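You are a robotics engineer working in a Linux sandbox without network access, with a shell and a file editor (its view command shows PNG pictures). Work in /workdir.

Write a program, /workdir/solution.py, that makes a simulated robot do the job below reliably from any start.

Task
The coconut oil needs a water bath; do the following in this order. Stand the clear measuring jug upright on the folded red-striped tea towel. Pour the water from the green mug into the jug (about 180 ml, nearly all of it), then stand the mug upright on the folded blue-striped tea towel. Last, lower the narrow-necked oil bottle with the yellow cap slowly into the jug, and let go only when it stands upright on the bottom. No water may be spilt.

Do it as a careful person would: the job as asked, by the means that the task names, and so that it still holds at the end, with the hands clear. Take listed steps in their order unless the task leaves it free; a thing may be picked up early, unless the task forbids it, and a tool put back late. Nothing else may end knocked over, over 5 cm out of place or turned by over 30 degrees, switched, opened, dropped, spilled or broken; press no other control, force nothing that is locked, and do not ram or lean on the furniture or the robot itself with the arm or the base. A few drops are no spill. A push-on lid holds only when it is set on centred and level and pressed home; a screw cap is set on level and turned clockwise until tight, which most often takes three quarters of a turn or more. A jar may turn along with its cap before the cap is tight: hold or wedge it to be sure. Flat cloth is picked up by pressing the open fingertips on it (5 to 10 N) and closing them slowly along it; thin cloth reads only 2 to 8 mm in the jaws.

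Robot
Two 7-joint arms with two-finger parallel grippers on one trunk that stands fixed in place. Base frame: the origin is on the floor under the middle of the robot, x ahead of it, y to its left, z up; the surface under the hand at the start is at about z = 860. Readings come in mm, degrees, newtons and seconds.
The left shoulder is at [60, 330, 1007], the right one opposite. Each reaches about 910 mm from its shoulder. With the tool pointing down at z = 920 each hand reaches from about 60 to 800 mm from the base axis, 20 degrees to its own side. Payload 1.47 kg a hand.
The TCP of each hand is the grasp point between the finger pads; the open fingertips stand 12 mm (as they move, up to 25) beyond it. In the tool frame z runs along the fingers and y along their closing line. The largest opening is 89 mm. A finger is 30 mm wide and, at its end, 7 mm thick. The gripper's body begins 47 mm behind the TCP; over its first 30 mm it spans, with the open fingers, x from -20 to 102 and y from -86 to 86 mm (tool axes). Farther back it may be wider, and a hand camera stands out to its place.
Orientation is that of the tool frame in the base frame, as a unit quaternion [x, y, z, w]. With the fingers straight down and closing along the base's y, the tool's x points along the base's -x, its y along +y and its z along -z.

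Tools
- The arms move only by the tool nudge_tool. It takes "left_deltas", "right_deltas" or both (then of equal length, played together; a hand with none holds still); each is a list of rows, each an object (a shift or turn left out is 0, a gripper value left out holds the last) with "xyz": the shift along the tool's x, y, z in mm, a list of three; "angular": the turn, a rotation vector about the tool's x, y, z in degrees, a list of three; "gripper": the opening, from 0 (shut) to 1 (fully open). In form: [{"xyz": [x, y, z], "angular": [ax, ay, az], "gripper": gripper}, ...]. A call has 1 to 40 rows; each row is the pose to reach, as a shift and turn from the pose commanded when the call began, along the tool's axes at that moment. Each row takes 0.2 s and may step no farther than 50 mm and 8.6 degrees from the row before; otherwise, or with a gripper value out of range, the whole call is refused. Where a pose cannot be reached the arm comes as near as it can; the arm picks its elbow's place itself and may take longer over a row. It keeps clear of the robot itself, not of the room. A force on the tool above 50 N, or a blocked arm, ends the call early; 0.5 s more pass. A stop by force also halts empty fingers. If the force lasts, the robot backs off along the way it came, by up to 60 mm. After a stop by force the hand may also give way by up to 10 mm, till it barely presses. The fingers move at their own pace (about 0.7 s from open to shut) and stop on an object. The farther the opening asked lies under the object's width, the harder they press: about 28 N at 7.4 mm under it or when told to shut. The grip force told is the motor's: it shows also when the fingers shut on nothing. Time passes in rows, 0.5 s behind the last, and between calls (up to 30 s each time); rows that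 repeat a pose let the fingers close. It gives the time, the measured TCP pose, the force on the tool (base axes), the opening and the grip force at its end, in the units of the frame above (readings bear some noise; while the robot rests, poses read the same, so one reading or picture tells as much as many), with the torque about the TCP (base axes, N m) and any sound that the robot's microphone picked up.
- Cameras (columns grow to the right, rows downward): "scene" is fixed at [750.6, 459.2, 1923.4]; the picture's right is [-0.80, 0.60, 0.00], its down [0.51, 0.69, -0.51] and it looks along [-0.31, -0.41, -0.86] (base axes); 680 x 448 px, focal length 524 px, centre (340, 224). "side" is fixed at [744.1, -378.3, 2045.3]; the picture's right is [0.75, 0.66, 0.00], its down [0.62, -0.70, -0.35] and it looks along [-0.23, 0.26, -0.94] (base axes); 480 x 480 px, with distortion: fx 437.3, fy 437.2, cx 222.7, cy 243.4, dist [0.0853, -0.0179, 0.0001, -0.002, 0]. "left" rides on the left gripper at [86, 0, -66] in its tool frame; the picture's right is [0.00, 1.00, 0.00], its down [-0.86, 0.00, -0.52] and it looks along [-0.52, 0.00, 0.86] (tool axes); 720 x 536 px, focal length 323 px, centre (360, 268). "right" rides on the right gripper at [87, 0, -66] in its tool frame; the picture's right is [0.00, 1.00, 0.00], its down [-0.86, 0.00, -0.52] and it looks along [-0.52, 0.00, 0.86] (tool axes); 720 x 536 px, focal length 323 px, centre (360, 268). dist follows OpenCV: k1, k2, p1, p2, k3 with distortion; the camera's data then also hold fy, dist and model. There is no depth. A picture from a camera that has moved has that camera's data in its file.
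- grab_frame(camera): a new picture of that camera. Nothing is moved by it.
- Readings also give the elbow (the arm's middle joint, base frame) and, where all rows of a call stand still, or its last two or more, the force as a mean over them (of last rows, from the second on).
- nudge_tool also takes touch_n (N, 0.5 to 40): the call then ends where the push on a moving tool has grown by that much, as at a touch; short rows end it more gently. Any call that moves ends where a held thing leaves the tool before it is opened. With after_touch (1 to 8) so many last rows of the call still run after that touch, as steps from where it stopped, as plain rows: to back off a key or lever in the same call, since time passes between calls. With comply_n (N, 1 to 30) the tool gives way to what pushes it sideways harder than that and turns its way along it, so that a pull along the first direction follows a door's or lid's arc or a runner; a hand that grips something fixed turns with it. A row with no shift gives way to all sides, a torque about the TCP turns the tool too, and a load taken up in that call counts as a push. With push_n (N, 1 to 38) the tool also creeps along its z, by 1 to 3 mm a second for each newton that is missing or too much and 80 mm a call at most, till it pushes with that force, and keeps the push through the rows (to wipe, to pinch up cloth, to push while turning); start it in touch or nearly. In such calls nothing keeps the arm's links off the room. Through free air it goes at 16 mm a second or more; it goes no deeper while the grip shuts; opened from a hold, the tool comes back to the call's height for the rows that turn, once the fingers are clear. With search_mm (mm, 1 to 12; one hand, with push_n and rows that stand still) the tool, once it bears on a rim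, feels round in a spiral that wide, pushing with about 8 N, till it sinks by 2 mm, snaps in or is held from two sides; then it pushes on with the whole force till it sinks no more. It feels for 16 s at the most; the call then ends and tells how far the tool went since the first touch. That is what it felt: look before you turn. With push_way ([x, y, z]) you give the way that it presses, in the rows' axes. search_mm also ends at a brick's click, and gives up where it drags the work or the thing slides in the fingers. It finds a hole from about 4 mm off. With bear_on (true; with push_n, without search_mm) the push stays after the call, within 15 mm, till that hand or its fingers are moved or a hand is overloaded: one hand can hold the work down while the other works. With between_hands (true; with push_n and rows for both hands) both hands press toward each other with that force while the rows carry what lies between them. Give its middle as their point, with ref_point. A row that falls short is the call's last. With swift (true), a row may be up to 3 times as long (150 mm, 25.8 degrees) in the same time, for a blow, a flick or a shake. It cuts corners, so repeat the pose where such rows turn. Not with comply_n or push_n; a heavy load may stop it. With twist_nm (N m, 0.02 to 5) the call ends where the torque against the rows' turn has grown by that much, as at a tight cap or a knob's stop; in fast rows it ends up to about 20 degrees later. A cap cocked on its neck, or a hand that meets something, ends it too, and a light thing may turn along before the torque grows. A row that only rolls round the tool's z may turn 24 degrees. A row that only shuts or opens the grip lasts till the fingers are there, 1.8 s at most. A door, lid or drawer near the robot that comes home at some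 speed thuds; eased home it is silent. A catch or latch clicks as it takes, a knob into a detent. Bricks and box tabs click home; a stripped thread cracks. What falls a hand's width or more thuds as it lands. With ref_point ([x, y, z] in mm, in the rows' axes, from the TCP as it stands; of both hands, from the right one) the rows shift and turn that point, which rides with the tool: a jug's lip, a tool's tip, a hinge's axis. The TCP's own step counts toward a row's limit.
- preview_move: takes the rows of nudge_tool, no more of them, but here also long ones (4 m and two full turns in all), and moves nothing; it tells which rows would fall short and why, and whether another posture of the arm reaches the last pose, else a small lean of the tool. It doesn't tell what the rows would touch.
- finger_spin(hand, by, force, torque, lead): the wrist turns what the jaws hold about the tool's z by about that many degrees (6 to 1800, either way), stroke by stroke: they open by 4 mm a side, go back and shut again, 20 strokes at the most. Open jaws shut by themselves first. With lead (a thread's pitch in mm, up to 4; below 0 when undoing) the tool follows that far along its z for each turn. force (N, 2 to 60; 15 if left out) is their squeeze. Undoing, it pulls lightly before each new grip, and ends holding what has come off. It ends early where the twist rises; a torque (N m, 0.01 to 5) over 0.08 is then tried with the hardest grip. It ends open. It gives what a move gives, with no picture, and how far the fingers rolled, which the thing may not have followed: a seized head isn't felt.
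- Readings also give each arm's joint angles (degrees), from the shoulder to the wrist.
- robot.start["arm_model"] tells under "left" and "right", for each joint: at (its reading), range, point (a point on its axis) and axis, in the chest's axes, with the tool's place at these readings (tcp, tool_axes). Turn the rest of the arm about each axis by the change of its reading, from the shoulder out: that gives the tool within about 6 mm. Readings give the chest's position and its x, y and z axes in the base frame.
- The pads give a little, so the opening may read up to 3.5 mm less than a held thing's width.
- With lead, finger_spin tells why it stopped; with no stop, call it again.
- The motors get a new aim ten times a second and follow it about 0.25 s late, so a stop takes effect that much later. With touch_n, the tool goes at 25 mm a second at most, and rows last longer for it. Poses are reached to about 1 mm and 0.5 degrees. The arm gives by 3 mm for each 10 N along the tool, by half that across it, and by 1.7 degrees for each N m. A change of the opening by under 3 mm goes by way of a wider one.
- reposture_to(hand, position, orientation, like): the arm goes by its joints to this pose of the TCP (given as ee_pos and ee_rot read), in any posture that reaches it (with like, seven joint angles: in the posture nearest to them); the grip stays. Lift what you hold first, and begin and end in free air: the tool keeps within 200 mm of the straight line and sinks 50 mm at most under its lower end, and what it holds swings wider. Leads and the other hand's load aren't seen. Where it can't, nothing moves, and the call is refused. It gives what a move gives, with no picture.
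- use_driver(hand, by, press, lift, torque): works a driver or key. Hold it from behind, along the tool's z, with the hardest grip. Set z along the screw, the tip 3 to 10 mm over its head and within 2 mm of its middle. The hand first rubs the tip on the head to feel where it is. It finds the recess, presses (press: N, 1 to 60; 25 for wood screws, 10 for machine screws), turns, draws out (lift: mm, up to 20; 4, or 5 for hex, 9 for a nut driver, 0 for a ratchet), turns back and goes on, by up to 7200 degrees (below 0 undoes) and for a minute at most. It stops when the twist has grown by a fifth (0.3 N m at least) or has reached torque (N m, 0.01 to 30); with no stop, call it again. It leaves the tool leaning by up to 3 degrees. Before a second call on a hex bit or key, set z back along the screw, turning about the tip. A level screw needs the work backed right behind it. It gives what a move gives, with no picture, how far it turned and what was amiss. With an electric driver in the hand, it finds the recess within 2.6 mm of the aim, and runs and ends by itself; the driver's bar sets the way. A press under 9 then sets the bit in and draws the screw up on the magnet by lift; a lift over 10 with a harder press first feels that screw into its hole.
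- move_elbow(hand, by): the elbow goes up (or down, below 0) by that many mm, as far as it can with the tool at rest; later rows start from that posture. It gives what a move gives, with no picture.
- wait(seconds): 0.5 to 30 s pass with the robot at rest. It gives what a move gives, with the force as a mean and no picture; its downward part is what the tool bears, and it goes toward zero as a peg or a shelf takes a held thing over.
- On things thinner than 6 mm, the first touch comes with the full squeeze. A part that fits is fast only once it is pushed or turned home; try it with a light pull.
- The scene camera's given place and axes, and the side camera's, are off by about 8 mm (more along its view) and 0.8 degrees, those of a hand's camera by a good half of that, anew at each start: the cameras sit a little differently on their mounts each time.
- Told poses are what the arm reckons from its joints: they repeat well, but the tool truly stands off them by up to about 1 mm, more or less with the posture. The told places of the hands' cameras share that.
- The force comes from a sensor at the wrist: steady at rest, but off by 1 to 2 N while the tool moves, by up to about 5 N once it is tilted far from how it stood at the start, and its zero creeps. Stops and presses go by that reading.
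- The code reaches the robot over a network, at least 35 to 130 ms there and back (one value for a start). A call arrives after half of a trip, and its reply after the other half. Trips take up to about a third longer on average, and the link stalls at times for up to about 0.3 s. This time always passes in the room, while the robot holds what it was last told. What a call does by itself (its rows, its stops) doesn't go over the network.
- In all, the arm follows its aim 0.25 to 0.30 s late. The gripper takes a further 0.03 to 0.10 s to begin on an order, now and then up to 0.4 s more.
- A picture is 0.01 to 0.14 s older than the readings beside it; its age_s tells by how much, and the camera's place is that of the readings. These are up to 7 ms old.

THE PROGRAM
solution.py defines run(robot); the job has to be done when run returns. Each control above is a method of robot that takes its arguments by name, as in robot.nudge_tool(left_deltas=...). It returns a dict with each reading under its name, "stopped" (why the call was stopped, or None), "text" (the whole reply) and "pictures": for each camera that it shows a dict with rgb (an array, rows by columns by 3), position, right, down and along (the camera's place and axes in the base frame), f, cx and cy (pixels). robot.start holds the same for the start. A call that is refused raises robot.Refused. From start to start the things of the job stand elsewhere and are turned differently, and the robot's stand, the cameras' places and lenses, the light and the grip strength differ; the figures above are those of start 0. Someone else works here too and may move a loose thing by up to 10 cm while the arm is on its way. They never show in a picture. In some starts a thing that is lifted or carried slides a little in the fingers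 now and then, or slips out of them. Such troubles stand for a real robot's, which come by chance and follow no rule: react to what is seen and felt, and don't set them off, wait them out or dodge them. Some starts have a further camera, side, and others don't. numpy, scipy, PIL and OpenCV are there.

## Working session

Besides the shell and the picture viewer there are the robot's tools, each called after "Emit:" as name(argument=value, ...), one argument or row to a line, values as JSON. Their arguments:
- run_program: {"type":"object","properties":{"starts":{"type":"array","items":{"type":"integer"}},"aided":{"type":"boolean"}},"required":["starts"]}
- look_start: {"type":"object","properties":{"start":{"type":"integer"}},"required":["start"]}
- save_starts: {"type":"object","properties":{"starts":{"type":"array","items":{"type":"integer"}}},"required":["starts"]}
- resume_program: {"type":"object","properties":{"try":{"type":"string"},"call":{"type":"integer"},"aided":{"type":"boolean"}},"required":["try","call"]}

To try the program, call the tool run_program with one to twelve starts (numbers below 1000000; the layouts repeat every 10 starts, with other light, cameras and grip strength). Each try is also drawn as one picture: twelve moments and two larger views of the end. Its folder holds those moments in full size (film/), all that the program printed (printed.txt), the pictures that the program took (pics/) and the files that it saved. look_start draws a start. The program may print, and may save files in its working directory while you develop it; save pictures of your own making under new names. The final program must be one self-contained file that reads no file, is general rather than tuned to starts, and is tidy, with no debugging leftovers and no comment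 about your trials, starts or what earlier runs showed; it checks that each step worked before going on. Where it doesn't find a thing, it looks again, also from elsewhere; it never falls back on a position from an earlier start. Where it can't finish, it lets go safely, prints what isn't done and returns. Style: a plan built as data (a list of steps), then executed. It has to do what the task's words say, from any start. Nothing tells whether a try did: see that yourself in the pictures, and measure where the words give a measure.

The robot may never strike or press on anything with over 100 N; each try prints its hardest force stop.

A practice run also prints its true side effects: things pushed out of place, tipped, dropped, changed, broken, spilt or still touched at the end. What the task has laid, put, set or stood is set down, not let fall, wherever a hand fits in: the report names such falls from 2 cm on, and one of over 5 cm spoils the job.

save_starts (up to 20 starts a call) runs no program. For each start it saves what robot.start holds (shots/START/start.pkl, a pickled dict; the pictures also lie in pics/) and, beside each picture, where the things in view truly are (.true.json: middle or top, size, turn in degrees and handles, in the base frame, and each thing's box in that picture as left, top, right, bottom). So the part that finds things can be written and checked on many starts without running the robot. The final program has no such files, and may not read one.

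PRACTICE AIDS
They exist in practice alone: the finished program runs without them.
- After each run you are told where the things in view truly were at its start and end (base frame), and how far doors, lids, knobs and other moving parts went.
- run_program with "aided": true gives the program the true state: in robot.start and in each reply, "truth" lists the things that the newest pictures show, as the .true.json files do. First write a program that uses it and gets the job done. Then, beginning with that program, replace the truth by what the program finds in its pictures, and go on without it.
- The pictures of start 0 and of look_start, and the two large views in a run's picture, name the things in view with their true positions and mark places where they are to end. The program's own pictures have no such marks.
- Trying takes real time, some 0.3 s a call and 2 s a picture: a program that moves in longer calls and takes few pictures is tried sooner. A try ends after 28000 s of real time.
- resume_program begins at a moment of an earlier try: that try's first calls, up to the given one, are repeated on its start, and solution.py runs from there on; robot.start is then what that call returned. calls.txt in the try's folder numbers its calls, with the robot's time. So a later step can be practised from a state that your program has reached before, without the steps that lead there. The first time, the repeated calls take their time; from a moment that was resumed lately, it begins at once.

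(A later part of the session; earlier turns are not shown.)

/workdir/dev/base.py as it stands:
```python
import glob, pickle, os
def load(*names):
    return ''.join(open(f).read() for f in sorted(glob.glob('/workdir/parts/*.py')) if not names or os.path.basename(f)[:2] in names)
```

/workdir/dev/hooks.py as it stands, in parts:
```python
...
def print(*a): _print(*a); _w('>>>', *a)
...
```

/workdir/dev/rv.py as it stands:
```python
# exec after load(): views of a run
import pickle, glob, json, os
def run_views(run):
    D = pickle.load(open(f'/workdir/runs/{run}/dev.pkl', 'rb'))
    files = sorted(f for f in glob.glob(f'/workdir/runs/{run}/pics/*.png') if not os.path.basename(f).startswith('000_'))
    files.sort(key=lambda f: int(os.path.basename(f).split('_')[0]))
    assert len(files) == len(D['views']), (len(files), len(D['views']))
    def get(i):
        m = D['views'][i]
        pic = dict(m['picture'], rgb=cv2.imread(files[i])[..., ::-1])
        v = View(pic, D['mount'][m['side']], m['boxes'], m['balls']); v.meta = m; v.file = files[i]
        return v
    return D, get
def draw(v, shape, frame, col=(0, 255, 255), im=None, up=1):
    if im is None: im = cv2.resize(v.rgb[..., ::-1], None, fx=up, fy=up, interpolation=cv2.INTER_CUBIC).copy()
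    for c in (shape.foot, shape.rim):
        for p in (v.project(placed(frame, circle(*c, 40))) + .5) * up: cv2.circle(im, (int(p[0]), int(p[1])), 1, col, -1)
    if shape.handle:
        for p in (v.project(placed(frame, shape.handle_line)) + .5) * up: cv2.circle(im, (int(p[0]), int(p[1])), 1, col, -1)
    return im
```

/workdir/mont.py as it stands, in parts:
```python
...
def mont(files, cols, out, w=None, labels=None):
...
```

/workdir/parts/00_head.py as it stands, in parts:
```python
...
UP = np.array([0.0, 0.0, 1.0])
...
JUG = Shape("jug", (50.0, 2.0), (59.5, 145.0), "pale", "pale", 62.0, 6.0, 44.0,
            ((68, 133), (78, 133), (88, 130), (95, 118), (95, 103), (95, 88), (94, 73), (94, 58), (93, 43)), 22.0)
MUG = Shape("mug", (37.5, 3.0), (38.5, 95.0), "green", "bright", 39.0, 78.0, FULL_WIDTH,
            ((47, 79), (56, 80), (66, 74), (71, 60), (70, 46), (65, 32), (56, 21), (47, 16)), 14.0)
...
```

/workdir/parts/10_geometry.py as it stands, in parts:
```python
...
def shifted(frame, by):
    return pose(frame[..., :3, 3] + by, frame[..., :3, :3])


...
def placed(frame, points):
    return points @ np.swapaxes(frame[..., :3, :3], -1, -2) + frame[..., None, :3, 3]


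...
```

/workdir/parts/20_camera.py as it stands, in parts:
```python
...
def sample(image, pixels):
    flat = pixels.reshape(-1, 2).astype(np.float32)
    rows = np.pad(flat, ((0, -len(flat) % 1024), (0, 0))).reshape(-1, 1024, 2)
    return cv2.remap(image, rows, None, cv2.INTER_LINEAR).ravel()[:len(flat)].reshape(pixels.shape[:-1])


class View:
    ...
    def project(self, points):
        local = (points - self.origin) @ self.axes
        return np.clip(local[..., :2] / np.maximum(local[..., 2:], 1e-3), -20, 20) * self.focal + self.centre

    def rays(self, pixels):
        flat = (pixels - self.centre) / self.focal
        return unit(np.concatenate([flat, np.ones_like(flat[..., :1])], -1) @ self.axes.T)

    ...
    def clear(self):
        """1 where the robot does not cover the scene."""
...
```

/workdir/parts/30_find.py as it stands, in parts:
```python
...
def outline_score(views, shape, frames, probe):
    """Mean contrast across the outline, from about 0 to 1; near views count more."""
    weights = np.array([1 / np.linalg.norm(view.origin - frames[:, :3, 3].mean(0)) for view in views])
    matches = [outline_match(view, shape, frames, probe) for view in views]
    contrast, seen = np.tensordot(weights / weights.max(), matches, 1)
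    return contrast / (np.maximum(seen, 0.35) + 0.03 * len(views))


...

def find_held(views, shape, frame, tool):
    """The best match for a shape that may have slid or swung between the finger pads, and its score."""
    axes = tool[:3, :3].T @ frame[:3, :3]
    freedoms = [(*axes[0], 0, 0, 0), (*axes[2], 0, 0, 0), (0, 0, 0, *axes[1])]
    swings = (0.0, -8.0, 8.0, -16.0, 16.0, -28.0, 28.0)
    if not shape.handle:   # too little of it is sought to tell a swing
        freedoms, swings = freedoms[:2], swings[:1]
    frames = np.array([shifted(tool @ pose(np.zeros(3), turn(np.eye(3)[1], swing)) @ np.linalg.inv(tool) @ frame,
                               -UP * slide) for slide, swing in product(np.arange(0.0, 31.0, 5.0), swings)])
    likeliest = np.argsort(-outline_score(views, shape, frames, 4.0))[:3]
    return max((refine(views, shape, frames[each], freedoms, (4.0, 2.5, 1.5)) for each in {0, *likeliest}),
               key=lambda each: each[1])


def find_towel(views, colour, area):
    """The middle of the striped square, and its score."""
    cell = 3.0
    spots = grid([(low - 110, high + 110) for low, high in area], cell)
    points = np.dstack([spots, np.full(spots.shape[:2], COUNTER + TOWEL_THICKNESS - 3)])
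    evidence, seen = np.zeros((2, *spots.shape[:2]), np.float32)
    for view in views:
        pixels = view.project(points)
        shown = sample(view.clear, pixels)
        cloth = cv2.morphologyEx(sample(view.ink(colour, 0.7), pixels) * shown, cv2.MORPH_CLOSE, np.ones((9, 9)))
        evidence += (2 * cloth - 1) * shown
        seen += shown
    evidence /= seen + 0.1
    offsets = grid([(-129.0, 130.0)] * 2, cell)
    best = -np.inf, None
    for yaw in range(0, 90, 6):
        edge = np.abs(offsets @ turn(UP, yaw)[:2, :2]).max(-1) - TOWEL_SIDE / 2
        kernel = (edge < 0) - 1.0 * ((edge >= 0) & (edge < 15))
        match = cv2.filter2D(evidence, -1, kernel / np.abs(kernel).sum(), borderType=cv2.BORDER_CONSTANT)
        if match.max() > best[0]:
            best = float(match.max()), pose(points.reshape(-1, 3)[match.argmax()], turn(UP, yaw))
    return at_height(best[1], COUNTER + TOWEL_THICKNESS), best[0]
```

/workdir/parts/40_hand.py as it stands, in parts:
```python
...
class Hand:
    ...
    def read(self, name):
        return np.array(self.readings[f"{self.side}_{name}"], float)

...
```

```bash
cd /workdir; cut -c1-170 runs/009_start2/log.txt | grep -v before | head -110; echo; cut -c1-170 runs/009_start1/log.txt | head -30
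```

```text
[0s #0 v0] STEP find the things 
[37s #23 v8] mount [-0.6 -1.8 -9.3  0.2 -0.3 -0.1] 2100 
[62s #40 v16] mount [ 0.7 -3.4  4.1  0.5 -0.3  0.2] 1462 
[62s #40 v16] towel red [ 424. -177.  877.] yaw 0 0.85 ERR [-1.  0. 18.]
[62s #40 v16] towel blue [499. 426. 877.] yaw 54 0.80 ERR [ 1. -2. 18.]
[62s #40 v16] spot jug [427.6 120.5 860. ] yaw 0 0.78 ERR [-0.9 -0.5  0. ]
[62s #40 v16] spot mug [ 444.1 -487.4  860. ] yaw 0 0.66 ERR [-1.1  0.5  0. ]
[62s #40 v16] spot bottle [730.6 -98.  860. ] yaw 0 0.73 ERR [ 0.6 -1.   0. ]
[62s #40 v16] STEP stand the jug on the red towel 
[89s #48 v18] spot jug [428.  118.5 860. ] yaw 0 0.72 ERR [-0.5 -2.5  0. ]
[89s #48 v18] handle jug [428.  118.5 860. ] yaw 88 0.35 ERR [-0.5 -2.5  0. ] yaw 0
[89s #48 v18] grasp left jug 16 1.35 [389.5 159.1 982. ] az 43 pitch 86 (0, 0) 
[98s #53 v19] spot jug [427.9 121.2 860. ] yaw 0 0.69 ERR [-0.6  0.2  0. ]
[98s #53 v19] handle jug [427.9 121.2 860. ] yaw 88 0.19 ERR [-0.6  0.2  0. ] yaw 0
[102s #56 v20] spot jug [428.  120.4 860. ] yaw 0 0.73 ERR [-0.5 -0.6  0. ]
[102s #56 v20] handle jug [428.  120.4 860. ] yaw 12 0.18 ERR [-0.5 -0.6  0. ] yaw -76
[108s #59 v20] closed 5.90 27.3 [0.  0.6 0.1] [-0. -0.  0.] 
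[109s #60 v20] carried False 5.90 jug foot [427. 120. 885.] tilt 0 | true-est [ 0.2  0.7 -0.6] tilt 1 
[110s #61 v20] weight [-0.1 -0.   1.6] [ 0.   0.1 -0. ] 
[110s #62 v21] grip jug foot [427. 121. 885.] tilt 1 | true-est [ 0.9  1.1 -0.2] tilt 1 0.78 [0.6 1. ] 
[110s #64 v23] towel red [ 422. -182.  877.] yaw 0 0.74 ERR [-3. -5. 18.]
[110s #64 v23] carry 1.24 (0, 0) 903.00 
[115s #65 v23] carried False 5.90 jug foot [ 424. -177.  902.] tilt 0 | true-est [ 0.1  1.2 -0.8] tilt 1 
[115s #67 v25] grip jug foot [ 423. -178.  904.] tilt 1 | true-est [-0.3  0.3 -1.9] tilt 1 0.68 [1.2 0.5] 
[115s #67 v25] towel red [ 422. -191.  877.] yaw 0 0.41 ERR [ -3. -14.  18.]
[117s #68 v25] carried False 5.90 jug foot [ 423. -177.  904.] tilt 0 | true-est [ 0.8  0.2 -1.6] tilt 1 
[120s #70 v25] carried False 5.90 jug foot [ 424. -176.  887.] tilt 0 | true-est [ 0.4  0.2 -1.6] tilt 1 
   STOP #72 stopped in row 8 (left hand): touch
[124s #73 v25] carried True 5.90 jug foot [ 424. -177.  879.] tilt 0 | true-est [ 0.3  0.1 -1.4] tilt 1 
[127s #75 v25] carried False 5.90 jug foot [ 424. -177.  879.] tilt 0 | true-est [ 0.3  0.2 -1.3] tilt 1 
[130s #77 v25] carried False 5.90 jug foot [ 425. -177.  879.] tilt 0 | true-est [ 0.3  0.2 -1. ] tilt 1 
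[131s #79 v26] grip jug foot [ 424. -178.  879.] tilt 0 | true-est [ 0.6  0.5 -1.2] tilt 1 0.78 [1.8 0.7] 
[132s #80 v26] down 1.74 3.35 
[138s #85 v28] spot jug [ 424.4 -176.8  877. ] yaw 0 0.62 ERR [-0.   0.2  0. ]
[138s #85 v28] handle jug [ 424.4 -176.8  877. ] yaw -143 0.37 ERR [-0.   0.2  0. ] yaw 129
[138s #85 v28] STEP pour the mug's water into the jug 
[153s #93 v30] spot mug [ 444.  -487.2  860. ] yaw 0 0.57 ERR [-1.2  0.8  0. ]
[153s #93 v30] handle mug [ 444.  -487.2  860. ] yaw 108 0.26 ERR [-1.2  0.8  0. ] yaw -1
[153s #93 v30] grasp right mug 16 6.32 [ 444.  -487.2  932.3] az -72 pitch 55 (np.float64(180.0), 140, 32.0) 
[164s #98 v31] spot mug [ 444.3 -487.2  860. ] yaw 0 0.72 ERR [-0.9  0.8  0. ]
[164s #98 v31] handle mug [ 444.3 -487.2  860. ] yaw -5 0.04 ERR [-0.9  0.8  0. ] yaw -114
[166s #100 v32] spot mug [ 444.4 -487.4  860. ] yaw 0 0.73 ERR [-0.8  0.6  0. ]
[166s #100 v32] handle mug [ 444.4 -487.4  860. ] yaw 102 0.37 ERR [-0.8  0.6  0. ] yaw -7
[174s #104 v32] closed 78.80 27.5 [-0.4  0.   0.4] [-0.1 -0.   0.1] 
[176s #105 v32] carried False 78.80 mug foot [ 445. -488.  886.] tilt 0 | true-est [-1.7 -0.8 -1.1] tilt 0 
[177s #106 v32] weight [ 0.1 -0.   5. ] [-0.1 -0.   0.1] 
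[177s #107 v33] grip mug foot [ 444. -485.  891.] tilt 9 | true-est [  0.4 -10.4  -3.4] tilt 0 0.64 [6.6 8.9] 
[177s #108 v34] spot jug [ 424.8 -181.1  877. ] yaw 0 0.76 ERR [ 0.3 -4.1  0. ]
[177s #108 v34] handle jug [ 424.8 -181.1  877. ] yaw 141 0.32 ERR [ 0.3 -4.1  0. ] yaw 53
>>> pour the mug's water into the jug: the jug has been moved
[177s #108 v34] STEP pour the mug's water into the jug 
[177s #109 v35] spot jug [ 424.9 -181.2  877. ] yaw 0 0.76 ERR [ 0.4 -4.2  0. ]
[177s #109 v35] handle jug [ 424.9 -181.2  877. ] yaw 141 0.31 ERR [ 0.4 -4.2  0. ] yaw 53
[177s #109 v35] carry 12.15 (np.float64(180.0), 120, 32.0) 903.00 
[188s #111 v35] carried False 78.80 mug foot [ 447. -390. 1060.] tilt 1 | true-est [-3.1 10.1 -4.3] tilt 9 
[188s #112 v36] grip mug foot [ 447. -389. 1059.] tilt 1 | true-est [-2.5  9.1 -4.1] tilt 9 0.57 [6. 8.] 
[191s #113 v36] carried False 78.80 mug foot [ 453. -229. 1060.] tilt 0 | true-est [-2.4  8.8 -4. ] tilt 8 
[191s #115 v38] spot jug [ 425.2 -178.6  877. ] yaw 0 0.71 ERR [ 0.7 -1.6  0. ]
[191s #115 v38] handle jug [ 425.2 -178.6  877. ] yaw 142 0.27 ERR [ 0.7 -1.6  0. ] yaw 54
[191s #116 v39] grip mug foot [ 450. -224. 1059.] tilt 14 | true-est [-4.9 13.   2.9] tilt 8 0.58 [ 6.5 21.7] 
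[193s #117 v39] carried False 78.80 mug foot [ 453. -227. 1053.] tilt 0 | true-est [-5.5 13.7 -0.8] tilt 21 
[199s #119 v39] carried False 78.50 mug foot [ 480. -273. 1055.] tilt 42 | true-est [ -3.3  10.1 -13.5] tilt 59 
[202s #120 v39] carried False 78.50 mug foot [ 484. -281. 1061.] tilt 55 | true-est [ -1.8   7.6 -16. ] tilt 72 
[203s #121 v39] pouring [-0.3  0.2  1.6] 
[206s #124 v41] carried False 78.50 mug foot [ 485. -282. 1073.] tilt 70 | true-est [  0.9   3.2 -16.8] tilt 87 
[208s #125 v41] pouring [-0.6  0.2  2. ] 
[211s #128 v43] carried False 78.50 mug foot [ 482. -277. 1090.] tilt 88 | true-est [  3.6  -1.6 -16.2] tilt 105 
[212s #129 v43] pouring [-0.5  0.4  2.2] 
[216s #132 v45] carried False 78.50 mug foot [ 475. -262. 1117.] tilt 105 | true-est [  5.3  -5.5 -14.9] tilt 122 
[217s #133 v45] pouring [-1.1  0.6  8.6] 
[220s #136 v47] pouring [-0.9  0.4  9. ] 
[225s #137 v47] carried False 78.50 mug foot [ 453. -229. 1053.] tilt 1 | true-est [-6.7 15.7 -3. ] tilt 18 
[227s #138 v47] poured 193.68 
[232s #139 v47] carried False 78.50 mug foot [ 446. -389.  903.] tilt 0 | true-est [-6.6 15.7 -3.5] tilt 17 
[232s #139 v47] STEP stand the mug on the blue towel 
[232s #140 v48] grip mug foot [ 443. -384.  897.] tilt 0 | true-est [-3.1  9.8  2.1] tilt 17 0.60 [12.1 21.4] 
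[232s #140 v48] carry inf (0, -135) 903.00 
[232s #140 v48] carry 10.57 (0, 0) 1047.00 
[238s #141 v48] carried False 78.50 mug foot [ 427.   34. 1048.] tilt 0 | true-est [-3.3 10.2  2.4] tilt 17 
[238s #142 v49] grip mug foot [ 426.   35. 1049.] tilt 0 | true-est [-3.   9.7  1.9] tilt 17 0.65 [12.4 21.2] 
[240s #143 v49] carried False 78.50 mug foot [ 423.   35. 1049.] tilt 0 | true-est [-2.9  9.2  1.9] tilt 17 
[250s #145 v49] carried False 78.50 mug foot [424.  36. 870.] tilt 0 | true-est [-2.2  9.6  1.5] tilt 16 
   STOP #147 stopped in row 4 (right hand): touch
[253s #148 v49] carried True 78.50 mug foot [424.  36. 870.] tilt 0 | true-est [-2.1  9.5  1.5] tilt 16 
[256s #150 v49] carried False 78.50 mug foot [424.  36. 870.] tilt 1 | true-est [-2.3  9.4  1.6] tilt 16 
[257s #152 v50] grip mug foot [424.  36. 870.] tilt 0 | true-est [-2.3  9.2  2.7] tilt 16 0.62 [12.5 21.1] 
[258s #153 v50] down 9.85 2.15 
[260s #154 v50] carried False 78.50 mug foot [424.  36. 889.] tilt 0 | true-est [-2.8  9.4  2.5] tilt 16 
>>> stand the mug on the blue towel: the mug touched down too early or aslant
[260s #154 v50] STEP stand the mug on the blue towel 
[260s #155 v51] grip mug foot [424.  36. 889.] tilt 0 | true-est [-2.9  9.6  2.2] tilt 16 0.65 [12.  20.9] 
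[260s #155 v51] carry inf (0, -135) 903.00 
[260s #155 v51] carry 1.55 (0, 0) 903.00 
[262s #156 v51] carried False 78.50 mug foot [424.  34. 903.] tilt 0 | true-est [-3.1  9.8  1.6] tilt 16 
[262s #157 v52] grip mug foot [423.  35. 902.] tilt 0 | true-est [-2.8  9.3  2.2] tilt 16 0.64 [12.9 21. ] 
[264s #158 v52] carried False 78.50 mug foot [424.  36. 902.] tilt 0 | true-est [-2.9  9.   2.3] tilt 16 
[267s #160 v52] carried False 78.50 mug foot [424.  35. 870.] tilt 0 | true-est [-2.1  8.8  2.5] tilt 17 
   STOP #162 stopped in row 4 (right hand): touch
[271s #163 v52] carried True 78.50 mug foot [424.  35. 870.] tilt 0 | true-est [-2.2  8.6  2.8] tilt 17 
[274s #165 v52] carried False 78.50 mug foot [424.  35. 870.] tilt 0 | true-est [-2.4  9.4  2.8] tilt 17 
[275s #167 v53] grip mug foot [424.  35. 870.] tilt 0 | true-est [-2.5  8.8  2.4] tilt 17 0.62 [12.4 20.9] 
[276s #168 v53] down 10.04 2.52 
[278s #169 v53] carried False 78.50 mug foot [424.  34. 889.] tilt 0 | true-est [-2.6  8.9  2.1] tilt 17 
>>> stand the mug on the blue towel: the mug touched down too early or aslant
[278s #169 v53] STEP stand the mug on the blue towel 
[278s #170 v54] grip mug foot [424.  35. 889.] tilt 0 | true-est [-2.5  8.7  2.1] tilt 17 0.63 [12.6 20.9] 
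[278s #170 v54] carry inf (0, -135) 903.00 
[278s #170 v54] carry 1.56 (0, 0) 903.00 
[280s #171 v54] carried False 78.50 mug foot [424.  35. 903.] tilt 0 | true-est [-2.4  9.   1.6] tilt 16 
[280s #172 v55] grip mug foot [424.  35. 903.] tilt 0 | true-est [-2.6  9.4  1.7] tilt 16 0.64 [12.2 20.8] 

[0s #0 v0] STEP find the things 
[37s #23 v8] mount [ 1.8  2.5 -7.8  0.1  0.1  0.1] 2050 
[63s #40 v16] mount [-2.  -3.2  5.1 -0.1 -0.2 -0. ] 2002 
[63s #40 v16] towel red [ 460. -180.  877.] yaw 6 0.81 ERR [ 0.  2. 18.]
[63s #40 v16] towel blue [547. 309. 877.] yaw 60 0.77 ERR [-2.  1. 18.]
[63s #40 v16] spot jug [592.1 103.7 860. ] yaw 0 0.75 ERR [0.8 0.7 0. ]
[63s #40 v16] spot mug [ 422.6 -515.   860. ] yaw 0 0.63 ERR [0.  2.2 0. ]
[63s #40 v16] spot bottle [660.  -59.3 860. ] yaw 0 0.77 ERR [1.  0.7 0. ]
[63s #40 v16] STEP stand the jug on the red towel 
[87s #48 v18] spot jug [591.7 103.7 860. ] yaw 0 0.65 ERR [0.4 0.8 0. ]
[87s #48 v18] handle jug [591.7 103.7 860. ] yaw 136 0.26 ERR [0.4 0.8 0. ] yaw -132
[87s #48 v18] grasp left jug 16 1.48 [535.7 102.3 982. ] az 91 pitch 86 (0, 0) 
[95s #53 v19] spot jug [591.3 103.7 860. ] yaw 0 0.71 ERR [0.  0.8 0. ]
[95s #53 v19] handle jug [591.3 103.7 860. ] yaw -93 0.68 ERR [0.  0.8 0. ] yaw -2
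>>> stand the jug on the red towel: the jug has been moved
[98s #55 v19] STEP stand the jug on the red towel 
[105s #61 v21] spot jug [591.4 104.2 860. ] yaw 0 0.64 ERR [0.1 1.2 0. ]
[105s #61 v21] handle jug [591.4 104.2 860. ] yaw 135 0.25 ERR [0.1 1.2 0. ] yaw -134
[105s #61 v21] grasp left jug 16 1.47 [535.4 104.2 982. ] az 90 pitch 86 (0, 0) 
[112s #66 v22] spot jug [591.4 104.2 860. ] yaw 0 0.74 ERR [0.1 1.2 0. ]
[112s #66 v22] handle jug [591.4 104.2 860. ] yaw -93 0.68 ERR [0.1 1.2 0. ] yaw -2
>>> stand the jug on the red towel: the jug has been moved
[115s #68 v22] STEP stand the jug on the red towel 
[123s #74 v24] spot jug [591.9 104.  860. ] yaw 0 0.65 ERR [0.6 1.1 0. ]
[123s #74 v24] handle jug [591.9 104.  860. ] yaw 136 0.26 ERR [0.6 1.1 0. ] yaw -132
[123s #74 v24] grasp left jug 16 1.49 [535.9 102.6 982. ] az 92 pitch 86 (0, 0) 
[130s #79 v25] spot jug [591.2 104.  860. ] yaw 0 0.71 ERR [-0.1  1.1  0. ]
[130s #79 v25] handle jug [591.2 104.  860. ] yaw -93 0.67 ERR [-0.1  1.1  0. ] yaw -2
>>> stand the jug on the red towel: the jug has been moved
[133s #81 v25] STEP stand the jug on the red towel 
```

```bash
cd /workdir && cat > /tmp/a.py <<'EOF'
import sys; sys.path.insert(0,'/workdir'); sys.path.insert(0,'/workdir/dev')
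from base import *; from mont import mont
exec(load('00','10','20','30')); exec(open('/workdir/dev/rv.py').read())
D,get=run_views('009_start2')
ims=[];L=[]
for i in (20,32,33,35,36,37,41,42,47):
    v=get(i); m=v.meta; im=None
    for sh in (JUG,MUG):
        F,h=m['things'][sh.name]
        if h:
            T=[x['T'] for x in D['views'] if x['side']==h and abs(x['call']-m['call'])<=1 and x['t']-m['t']<1][-1] if h!=m['side'] else m['T']
            F=T@m['gripped'][sh.name]
        im=draw(v,sh,F,im=im)
    im=(im*(0.7+0.3*v.clear[...,None])).astype('u1'); ims.append(im); L.append(f'{i} {m["side"]}')
mont(ims,3,'/workdir/viz/a.png',600,L)
EOF
python3 /tmp/a.py
```

```text
(no output)
```

View /workdir/viz/a.png

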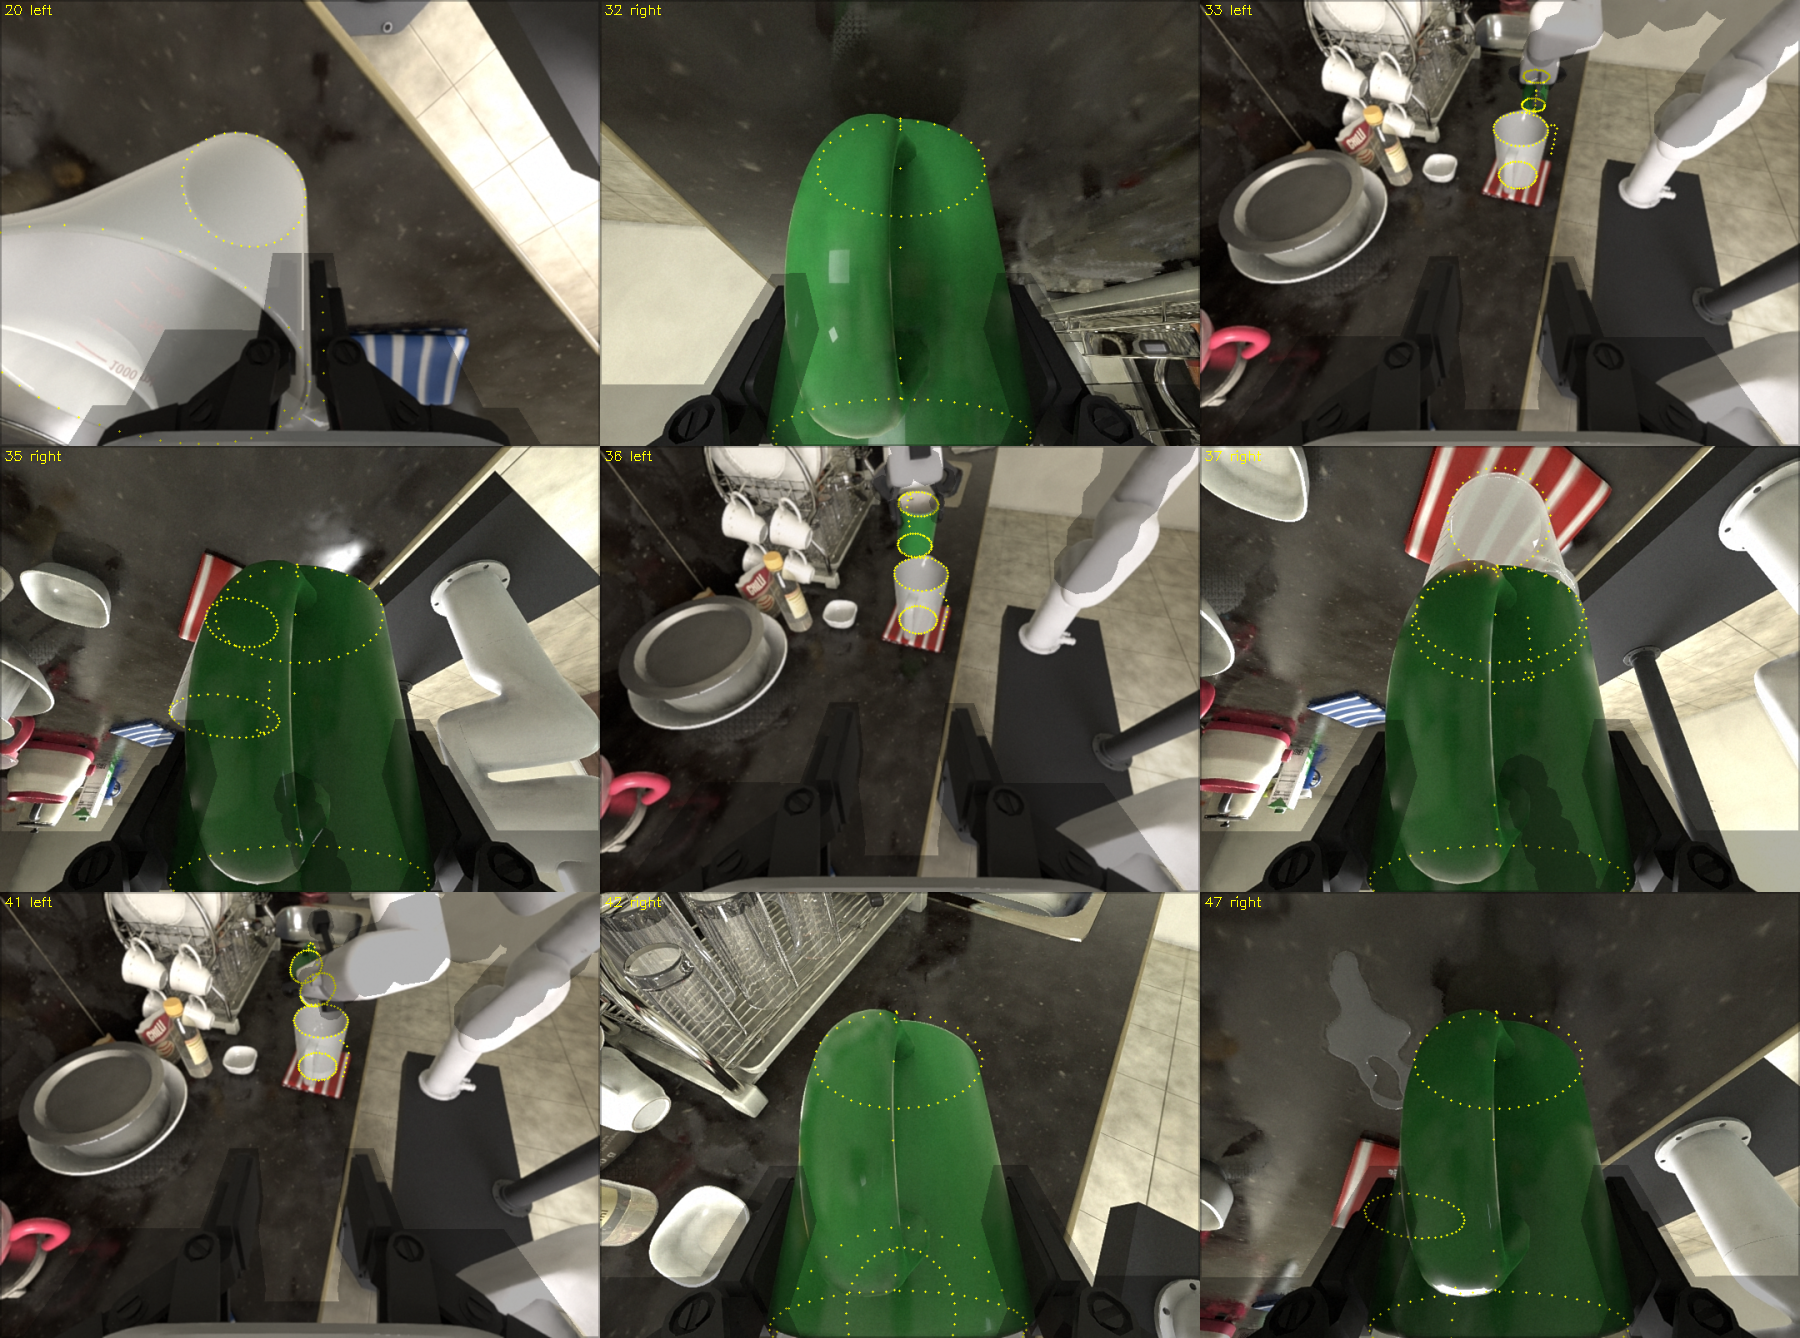

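```bash
cd /workdir && cat > /tmp/a.py <<'EOF'
import sys; sys.path.insert(0,'/workdir'); sys.path.insert(0,'/workdir/dev')
from base import *; from mont import mont
exec(load('00','10','20','30')); exec(open('/workdir/dev/rv.py').read())
D,get=run_views('009_start2')
v=get(47); r=v.rays(np.array([190.,165.])); p=v.origin+r*(860-v.origin[2])/r[2]; print(p)
ims=[];L=[]
X,Y=np.meshgrid(np.arange(-120,120,.6),np.arange(120,-120,-.6))
for i in range(len(D['views'])):
    v=get(i); px=v.project(np.stack([X+p[0],Y+p[1],0*X+860],-1))
    vis=sample(v.clear,px).mean()
    if vis>0.8 and np.linalg.norm(v.origin-p)<620 and (i in (8,12,29,30,24,27,47) or i>47):
        ims.append(cv2.remap(v.rgb[...,::-1].copy(),px[...,0].astype('f4'),px[...,1].astype('f4'),cv2.INTER_CUBIC)); L.append(f'{i} {v.meta["side"]} {v.meta["t"]:.0f}s')
mont(ims[:8],4,'/workdir/viz/a.png',300,L); print(L)
import glob
fs=sorted(glob.glob('/workdir/runs/009_start2/film/*')); print(fs)
EOF
python3 /tmp/a.py
```

```text
[ 518.72234303 -354.18653008  860.        ]
['8 right 45s', '24 right 115s', '27 right 138s', '29 right 153s']
['/workdir/runs/009_start2/film/00_0s.png', '/workdir/runs/009_start2/film/01_19s.png', '/workdir/runs/009_start2/film/02_37s.png', '/workdir/runs/009_start2/film/03_62s.png', '/workdir/runs/009_start2/film/04_91s.png', '/workdir/runs/009_start2/film/05_115s.png', '/workdir/runs/009_start2/film/06_138s.png', '/workdir/runs/009_start2/film/07_172s.png', '/workdir/runs/009_start2/film/08_206s.png', '/workdir/runs/009_start2/film/09_267s.png', '/workdir/runs/009_start2/film/10_314s.png', '/workdir/runs/009_start2/film/11_350s.png']
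```

View /workdir/viz/a.png

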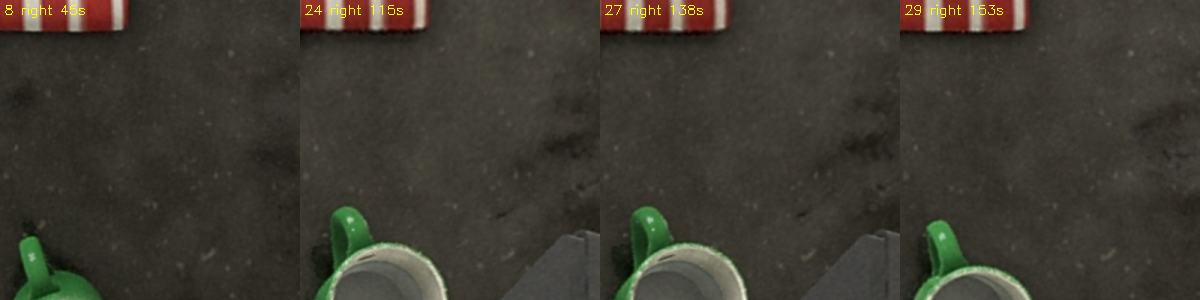

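View /workdir/runs/009_start2/film.png

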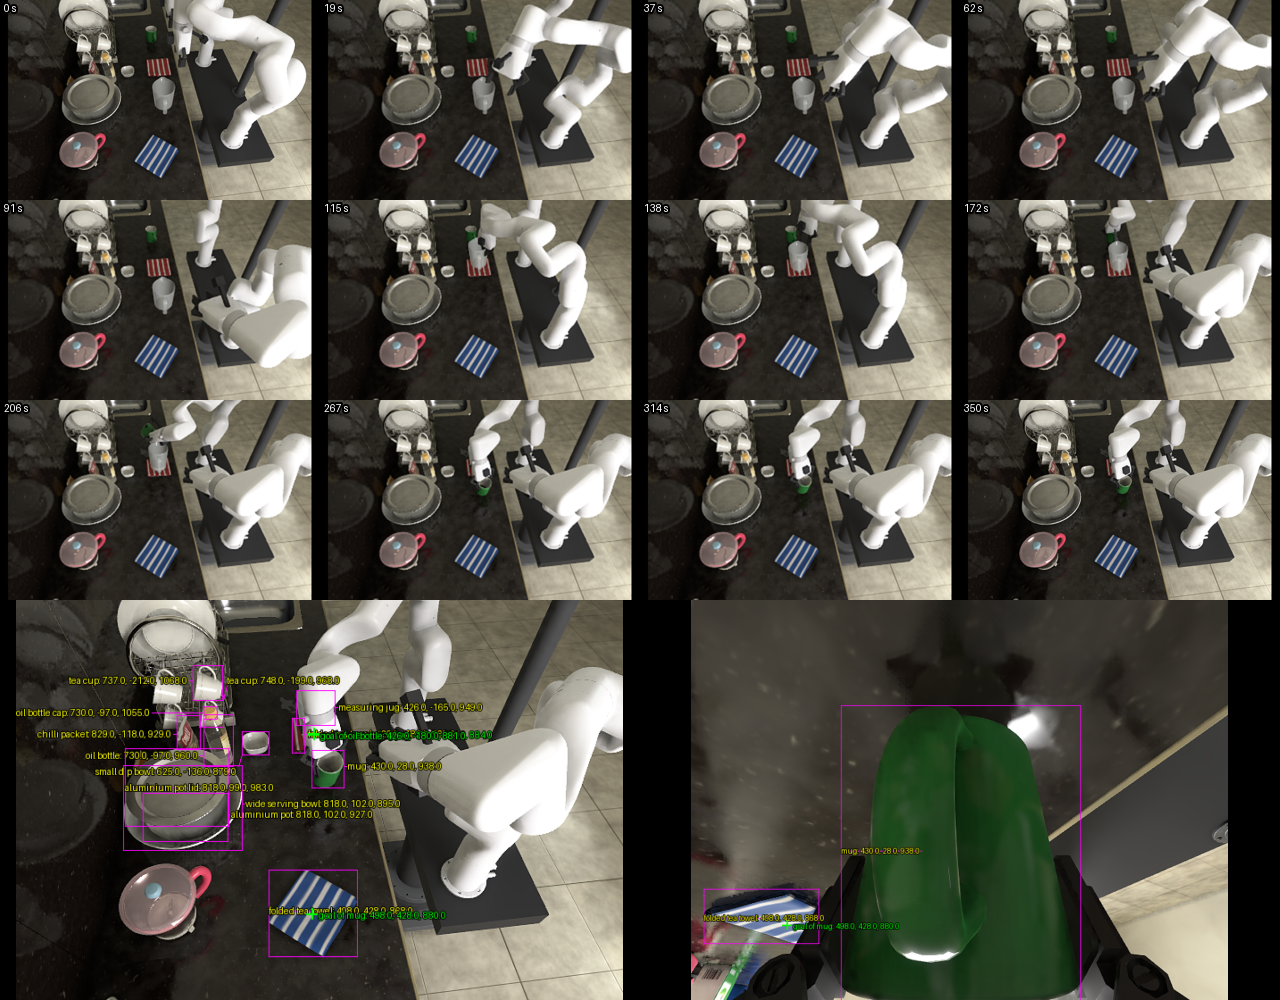

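```bash
cd /workdir && python3 - <<'EOF'
def sub(f, a, b):
    s = open(f).read(); assert s.count(a) >= 1, (f, a); open(f, 'w').write(s.replace(a, b, 1))
F='/workdir/parts/30_find.py'
s=open(F).read()
a=s.index('def find_held'); b=s.index('def find_towel')
s=s[:a]+'''def find_slide(view, shape, frame):
    """How far a held shape has slid down from the frame, and the score of that match."""
    slides = np.arange(-6.0, 36.0)
    frames = shifted(frame, -UP * slides[:, None])
    scores = sum(outline_score([view], shape, frames, probe) for probe in (1.5, 3.0)) / 2
    best = (scores - 0.002 * np.abs(slides)).argmax()
    return slides[best], float(scores[best])


'''+s[b:]
open(F,'w').write(s)
EOF
cat > /tmp/a.py <<'EOF'
import sys; sys.path.insert(0,'/workdir'); sys.path.insert(0,'/workdir/dev')
from base import *; from mont import mont
exec(load('00','10','20','30')); exec(open('/workdir/dev/rv.py').read())
np.set_printoptions(precision=2,suppress=True,linewidth=200)
D,get=run_views('009_start2')
for i,m in enumerate(D['views'][:52]):
    for sh in (JUG,MUG):
        if sh.name in m['things'] and m['things'][sh.name][1]==m['side']:
            v=get(i); F=m['T']@m['gripped'][sh.name]
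            c=placed(F,np.array([[{'jug':15,'mug':19}[sh.name],0,sh.height/2]]))[0]
            print(i,sh.name,find_slide(v,sh,F),m['truth'][sh.name][3]-c, outline_score([v],sh,shifted(F,-UP*np.arange(-6,30,3.)[:,None]),2.0))
v=get(47); im=cv2.resize(v.rgb[40:300,100:330,::-1],None,fx=2.5,fy=2.5,interpolation=cv2.INTER_CUBIC)
s=cv2.imread('/workdir/runs/009_start2/film/11_350s.png'); print(s.shape)
s=cv2.resize(s[20:230,230:416],None,fx=3,fy=3,interpolation=cv2.INTER_CUBIC)
mont([im,s],2,'/workdir/viz/a.png')
EOF
python3 /tmp/a.py
```

```text
20 jug (np.float64(0.0), 0.7738295982218872) [ 0.27  0.57 -0.45] [0.7  0.71 0.79 0.68 0.68 0.63 0.52 0.53 0.49 0.42 0.38 0.36]
21 jug (np.float64(0.0), 0.773400822563509) [ 0.27  0.57 -0.45] [0.7  0.71 0.79 0.68 0.68 0.63 0.52 0.53 0.49 0.42 0.38 0.36]
23 jug (np.float64(0.0), 0.6312030767786229) [-0.53  0.61 -1.03] [0.5  0.58 0.61 0.5  0.54 0.52 0.47 0.47 0.45 0.39 0.39 0.38]
25 jug (np.float64(0.0), 0.7531767291538723) [ 0.09  0.62 -0.03] [0.57 0.66 0.76 0.59 0.56 0.48 0.46 0.45 0.39 0.33 0.35 0.29]
32 mug (np.float64(2.0), 0.3144540003577917) [-1.69 -0.76 -0.9 ] [0.13 0.19 0.26 0.33 0.22 0.19 0.13 0.13 0.14 0.14 0.13 0.16]
35 mug (np.float64(2.0), 0.3418897312994504) [ 1.55  1.94 -0.32] [0.17 0.27 0.3  0.32 0.21 0.16 0.1  0.09 0.14 0.12 0.11 0.1 ]
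37 mug (np.float64(-2.0), 0.3924851877675952) [ 1.75  1.68 -0.34] [0.24 0.39 0.34 0.3  0.21 0.22 0.17 0.16 0.17 0.15 0.15 0.18]
38 mug (np.float64(-2.0), 0.38510383877744014) [ 1.75  1.68 -0.34] [0.23 0.37 0.33 0.3  0.21 0.21 0.16 0.16 0.17 0.14 0.15 0.17]
40 mug (np.float64(3.0), 0.3528471122599738) [ 2.19  0.8  -4.92] [0.16 0.26 0.32 0.35 0.31 0.25 0.12 0.07 0.05 0.05 0.05 0.05]
42 mug (np.float64(1.0), 0.3737975147118843) [ 3.24 -0.73 -4.02] [0.11 0.26 0.34 0.34 0.27 0.15 0.08 0.08 0.09 0.07 0.06 0.04]
44 mug (np.float64(0.0), 0.3481208906431424) [ 3.9  -2.15 -2.84] [0.14 0.24 0.32 0.31 0.19 0.14 0.1  0.09 0.08 0.07 0.06 0.03]
46 mug (np.float64(4.0), 0.34435253863720455) [ 3.97 -2.54 -3.09] [0.13 0.19 0.28 0.32 0.29 0.2  0.13 0.12 0.15 0.11 0.1  0.07]
47 mug (np.float64(0.0), 0.4083191575385081) [ 0.25  4.02 -3.56] [0.33 0.36 0.38 0.33 0.22 0.23 0.21 0.2  0.15 0.17 0.17 0.14]
48 mug (np.float64(-1.0), 0.45533980711020294) [ 0.06  4.41 -3.32] [0.35 0.39 0.41 0.37 0.29 0.31 0.31 0.29 0.19 0.21 0.21 0.17]
49 mug (np.float64(0.0), 0.42997494800999525) [ 0.68  4.02 -2.88] [0.34 0.35 0.4  0.35 0.26 0.27 0.25 0.23 0.16 0.18 0.18 0.16]
50 mug (np.float64(0.0), 0.44577447602843423) [ 0.19  4.25 -3.  ] [0.35 0.38 0.42 0.34 0.26 0.27 0.26 0.24 0.18 0.19 0.18 0.16]
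51 mug (np.float64(0.0), 0.4486389082145026) [-0.01  4.45 -3.6 ] [0.35 0.36 0.42 0.37 0.26 0.26 0.27 0.25 0.19 0.19 0.19 0.17]
(400, 640, 3)
```

View /workdir/viz/a.png

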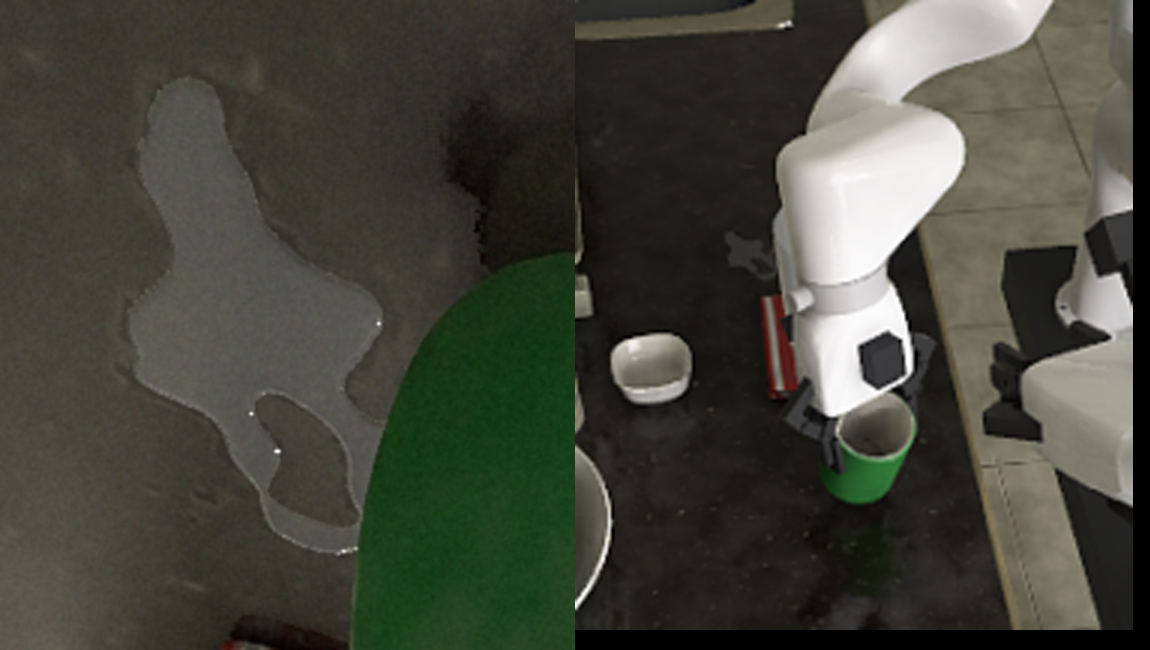

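```bash
cd /workdir && cat > /tmp/a.py <<'EOF'
import sys; sys.path.insert(0,'/workdir'); sys.path.insert(0,'/workdir/dev')
from base import *; from mont import mont
exec(load('00','10','20','30')); exec(open('/workdir/dev/rv.py').read())
D,get=run_views('009_start2')
ims=[];L=[]
for i in (36,39,41,43,45):
    v=get(i); c=v.project(np.array([460.,-230,1000])); x,y=int(c[0]),int(c[1])
    ims.append(cv2.resize(v.rgb[max(y-120,0):y+120,x-80:x+80,::-1],None,fx=2.2,fy=2.2,interpolation=cv2.INTER_CUBIC)); L.append(str(i))
s=cv2.imread('/workdir/runs/009_start2/film/08_206s.png')
ims.append(cv2.resize(s[20:170,260:360],None,fx=3.5,fy=3.5,interpolation=cv2.INTER_CUBIC)); L.append('206s')
for i in (40,42):
    ims.append(cv2.resize(get(i).rgb[...,::-1],(352,262))); L.append(str(i))
mont(ims,4,'/workdir/viz/a.png',labels=L)
EOF
python3 /tmp/a.py
```

```text
(no output)
```

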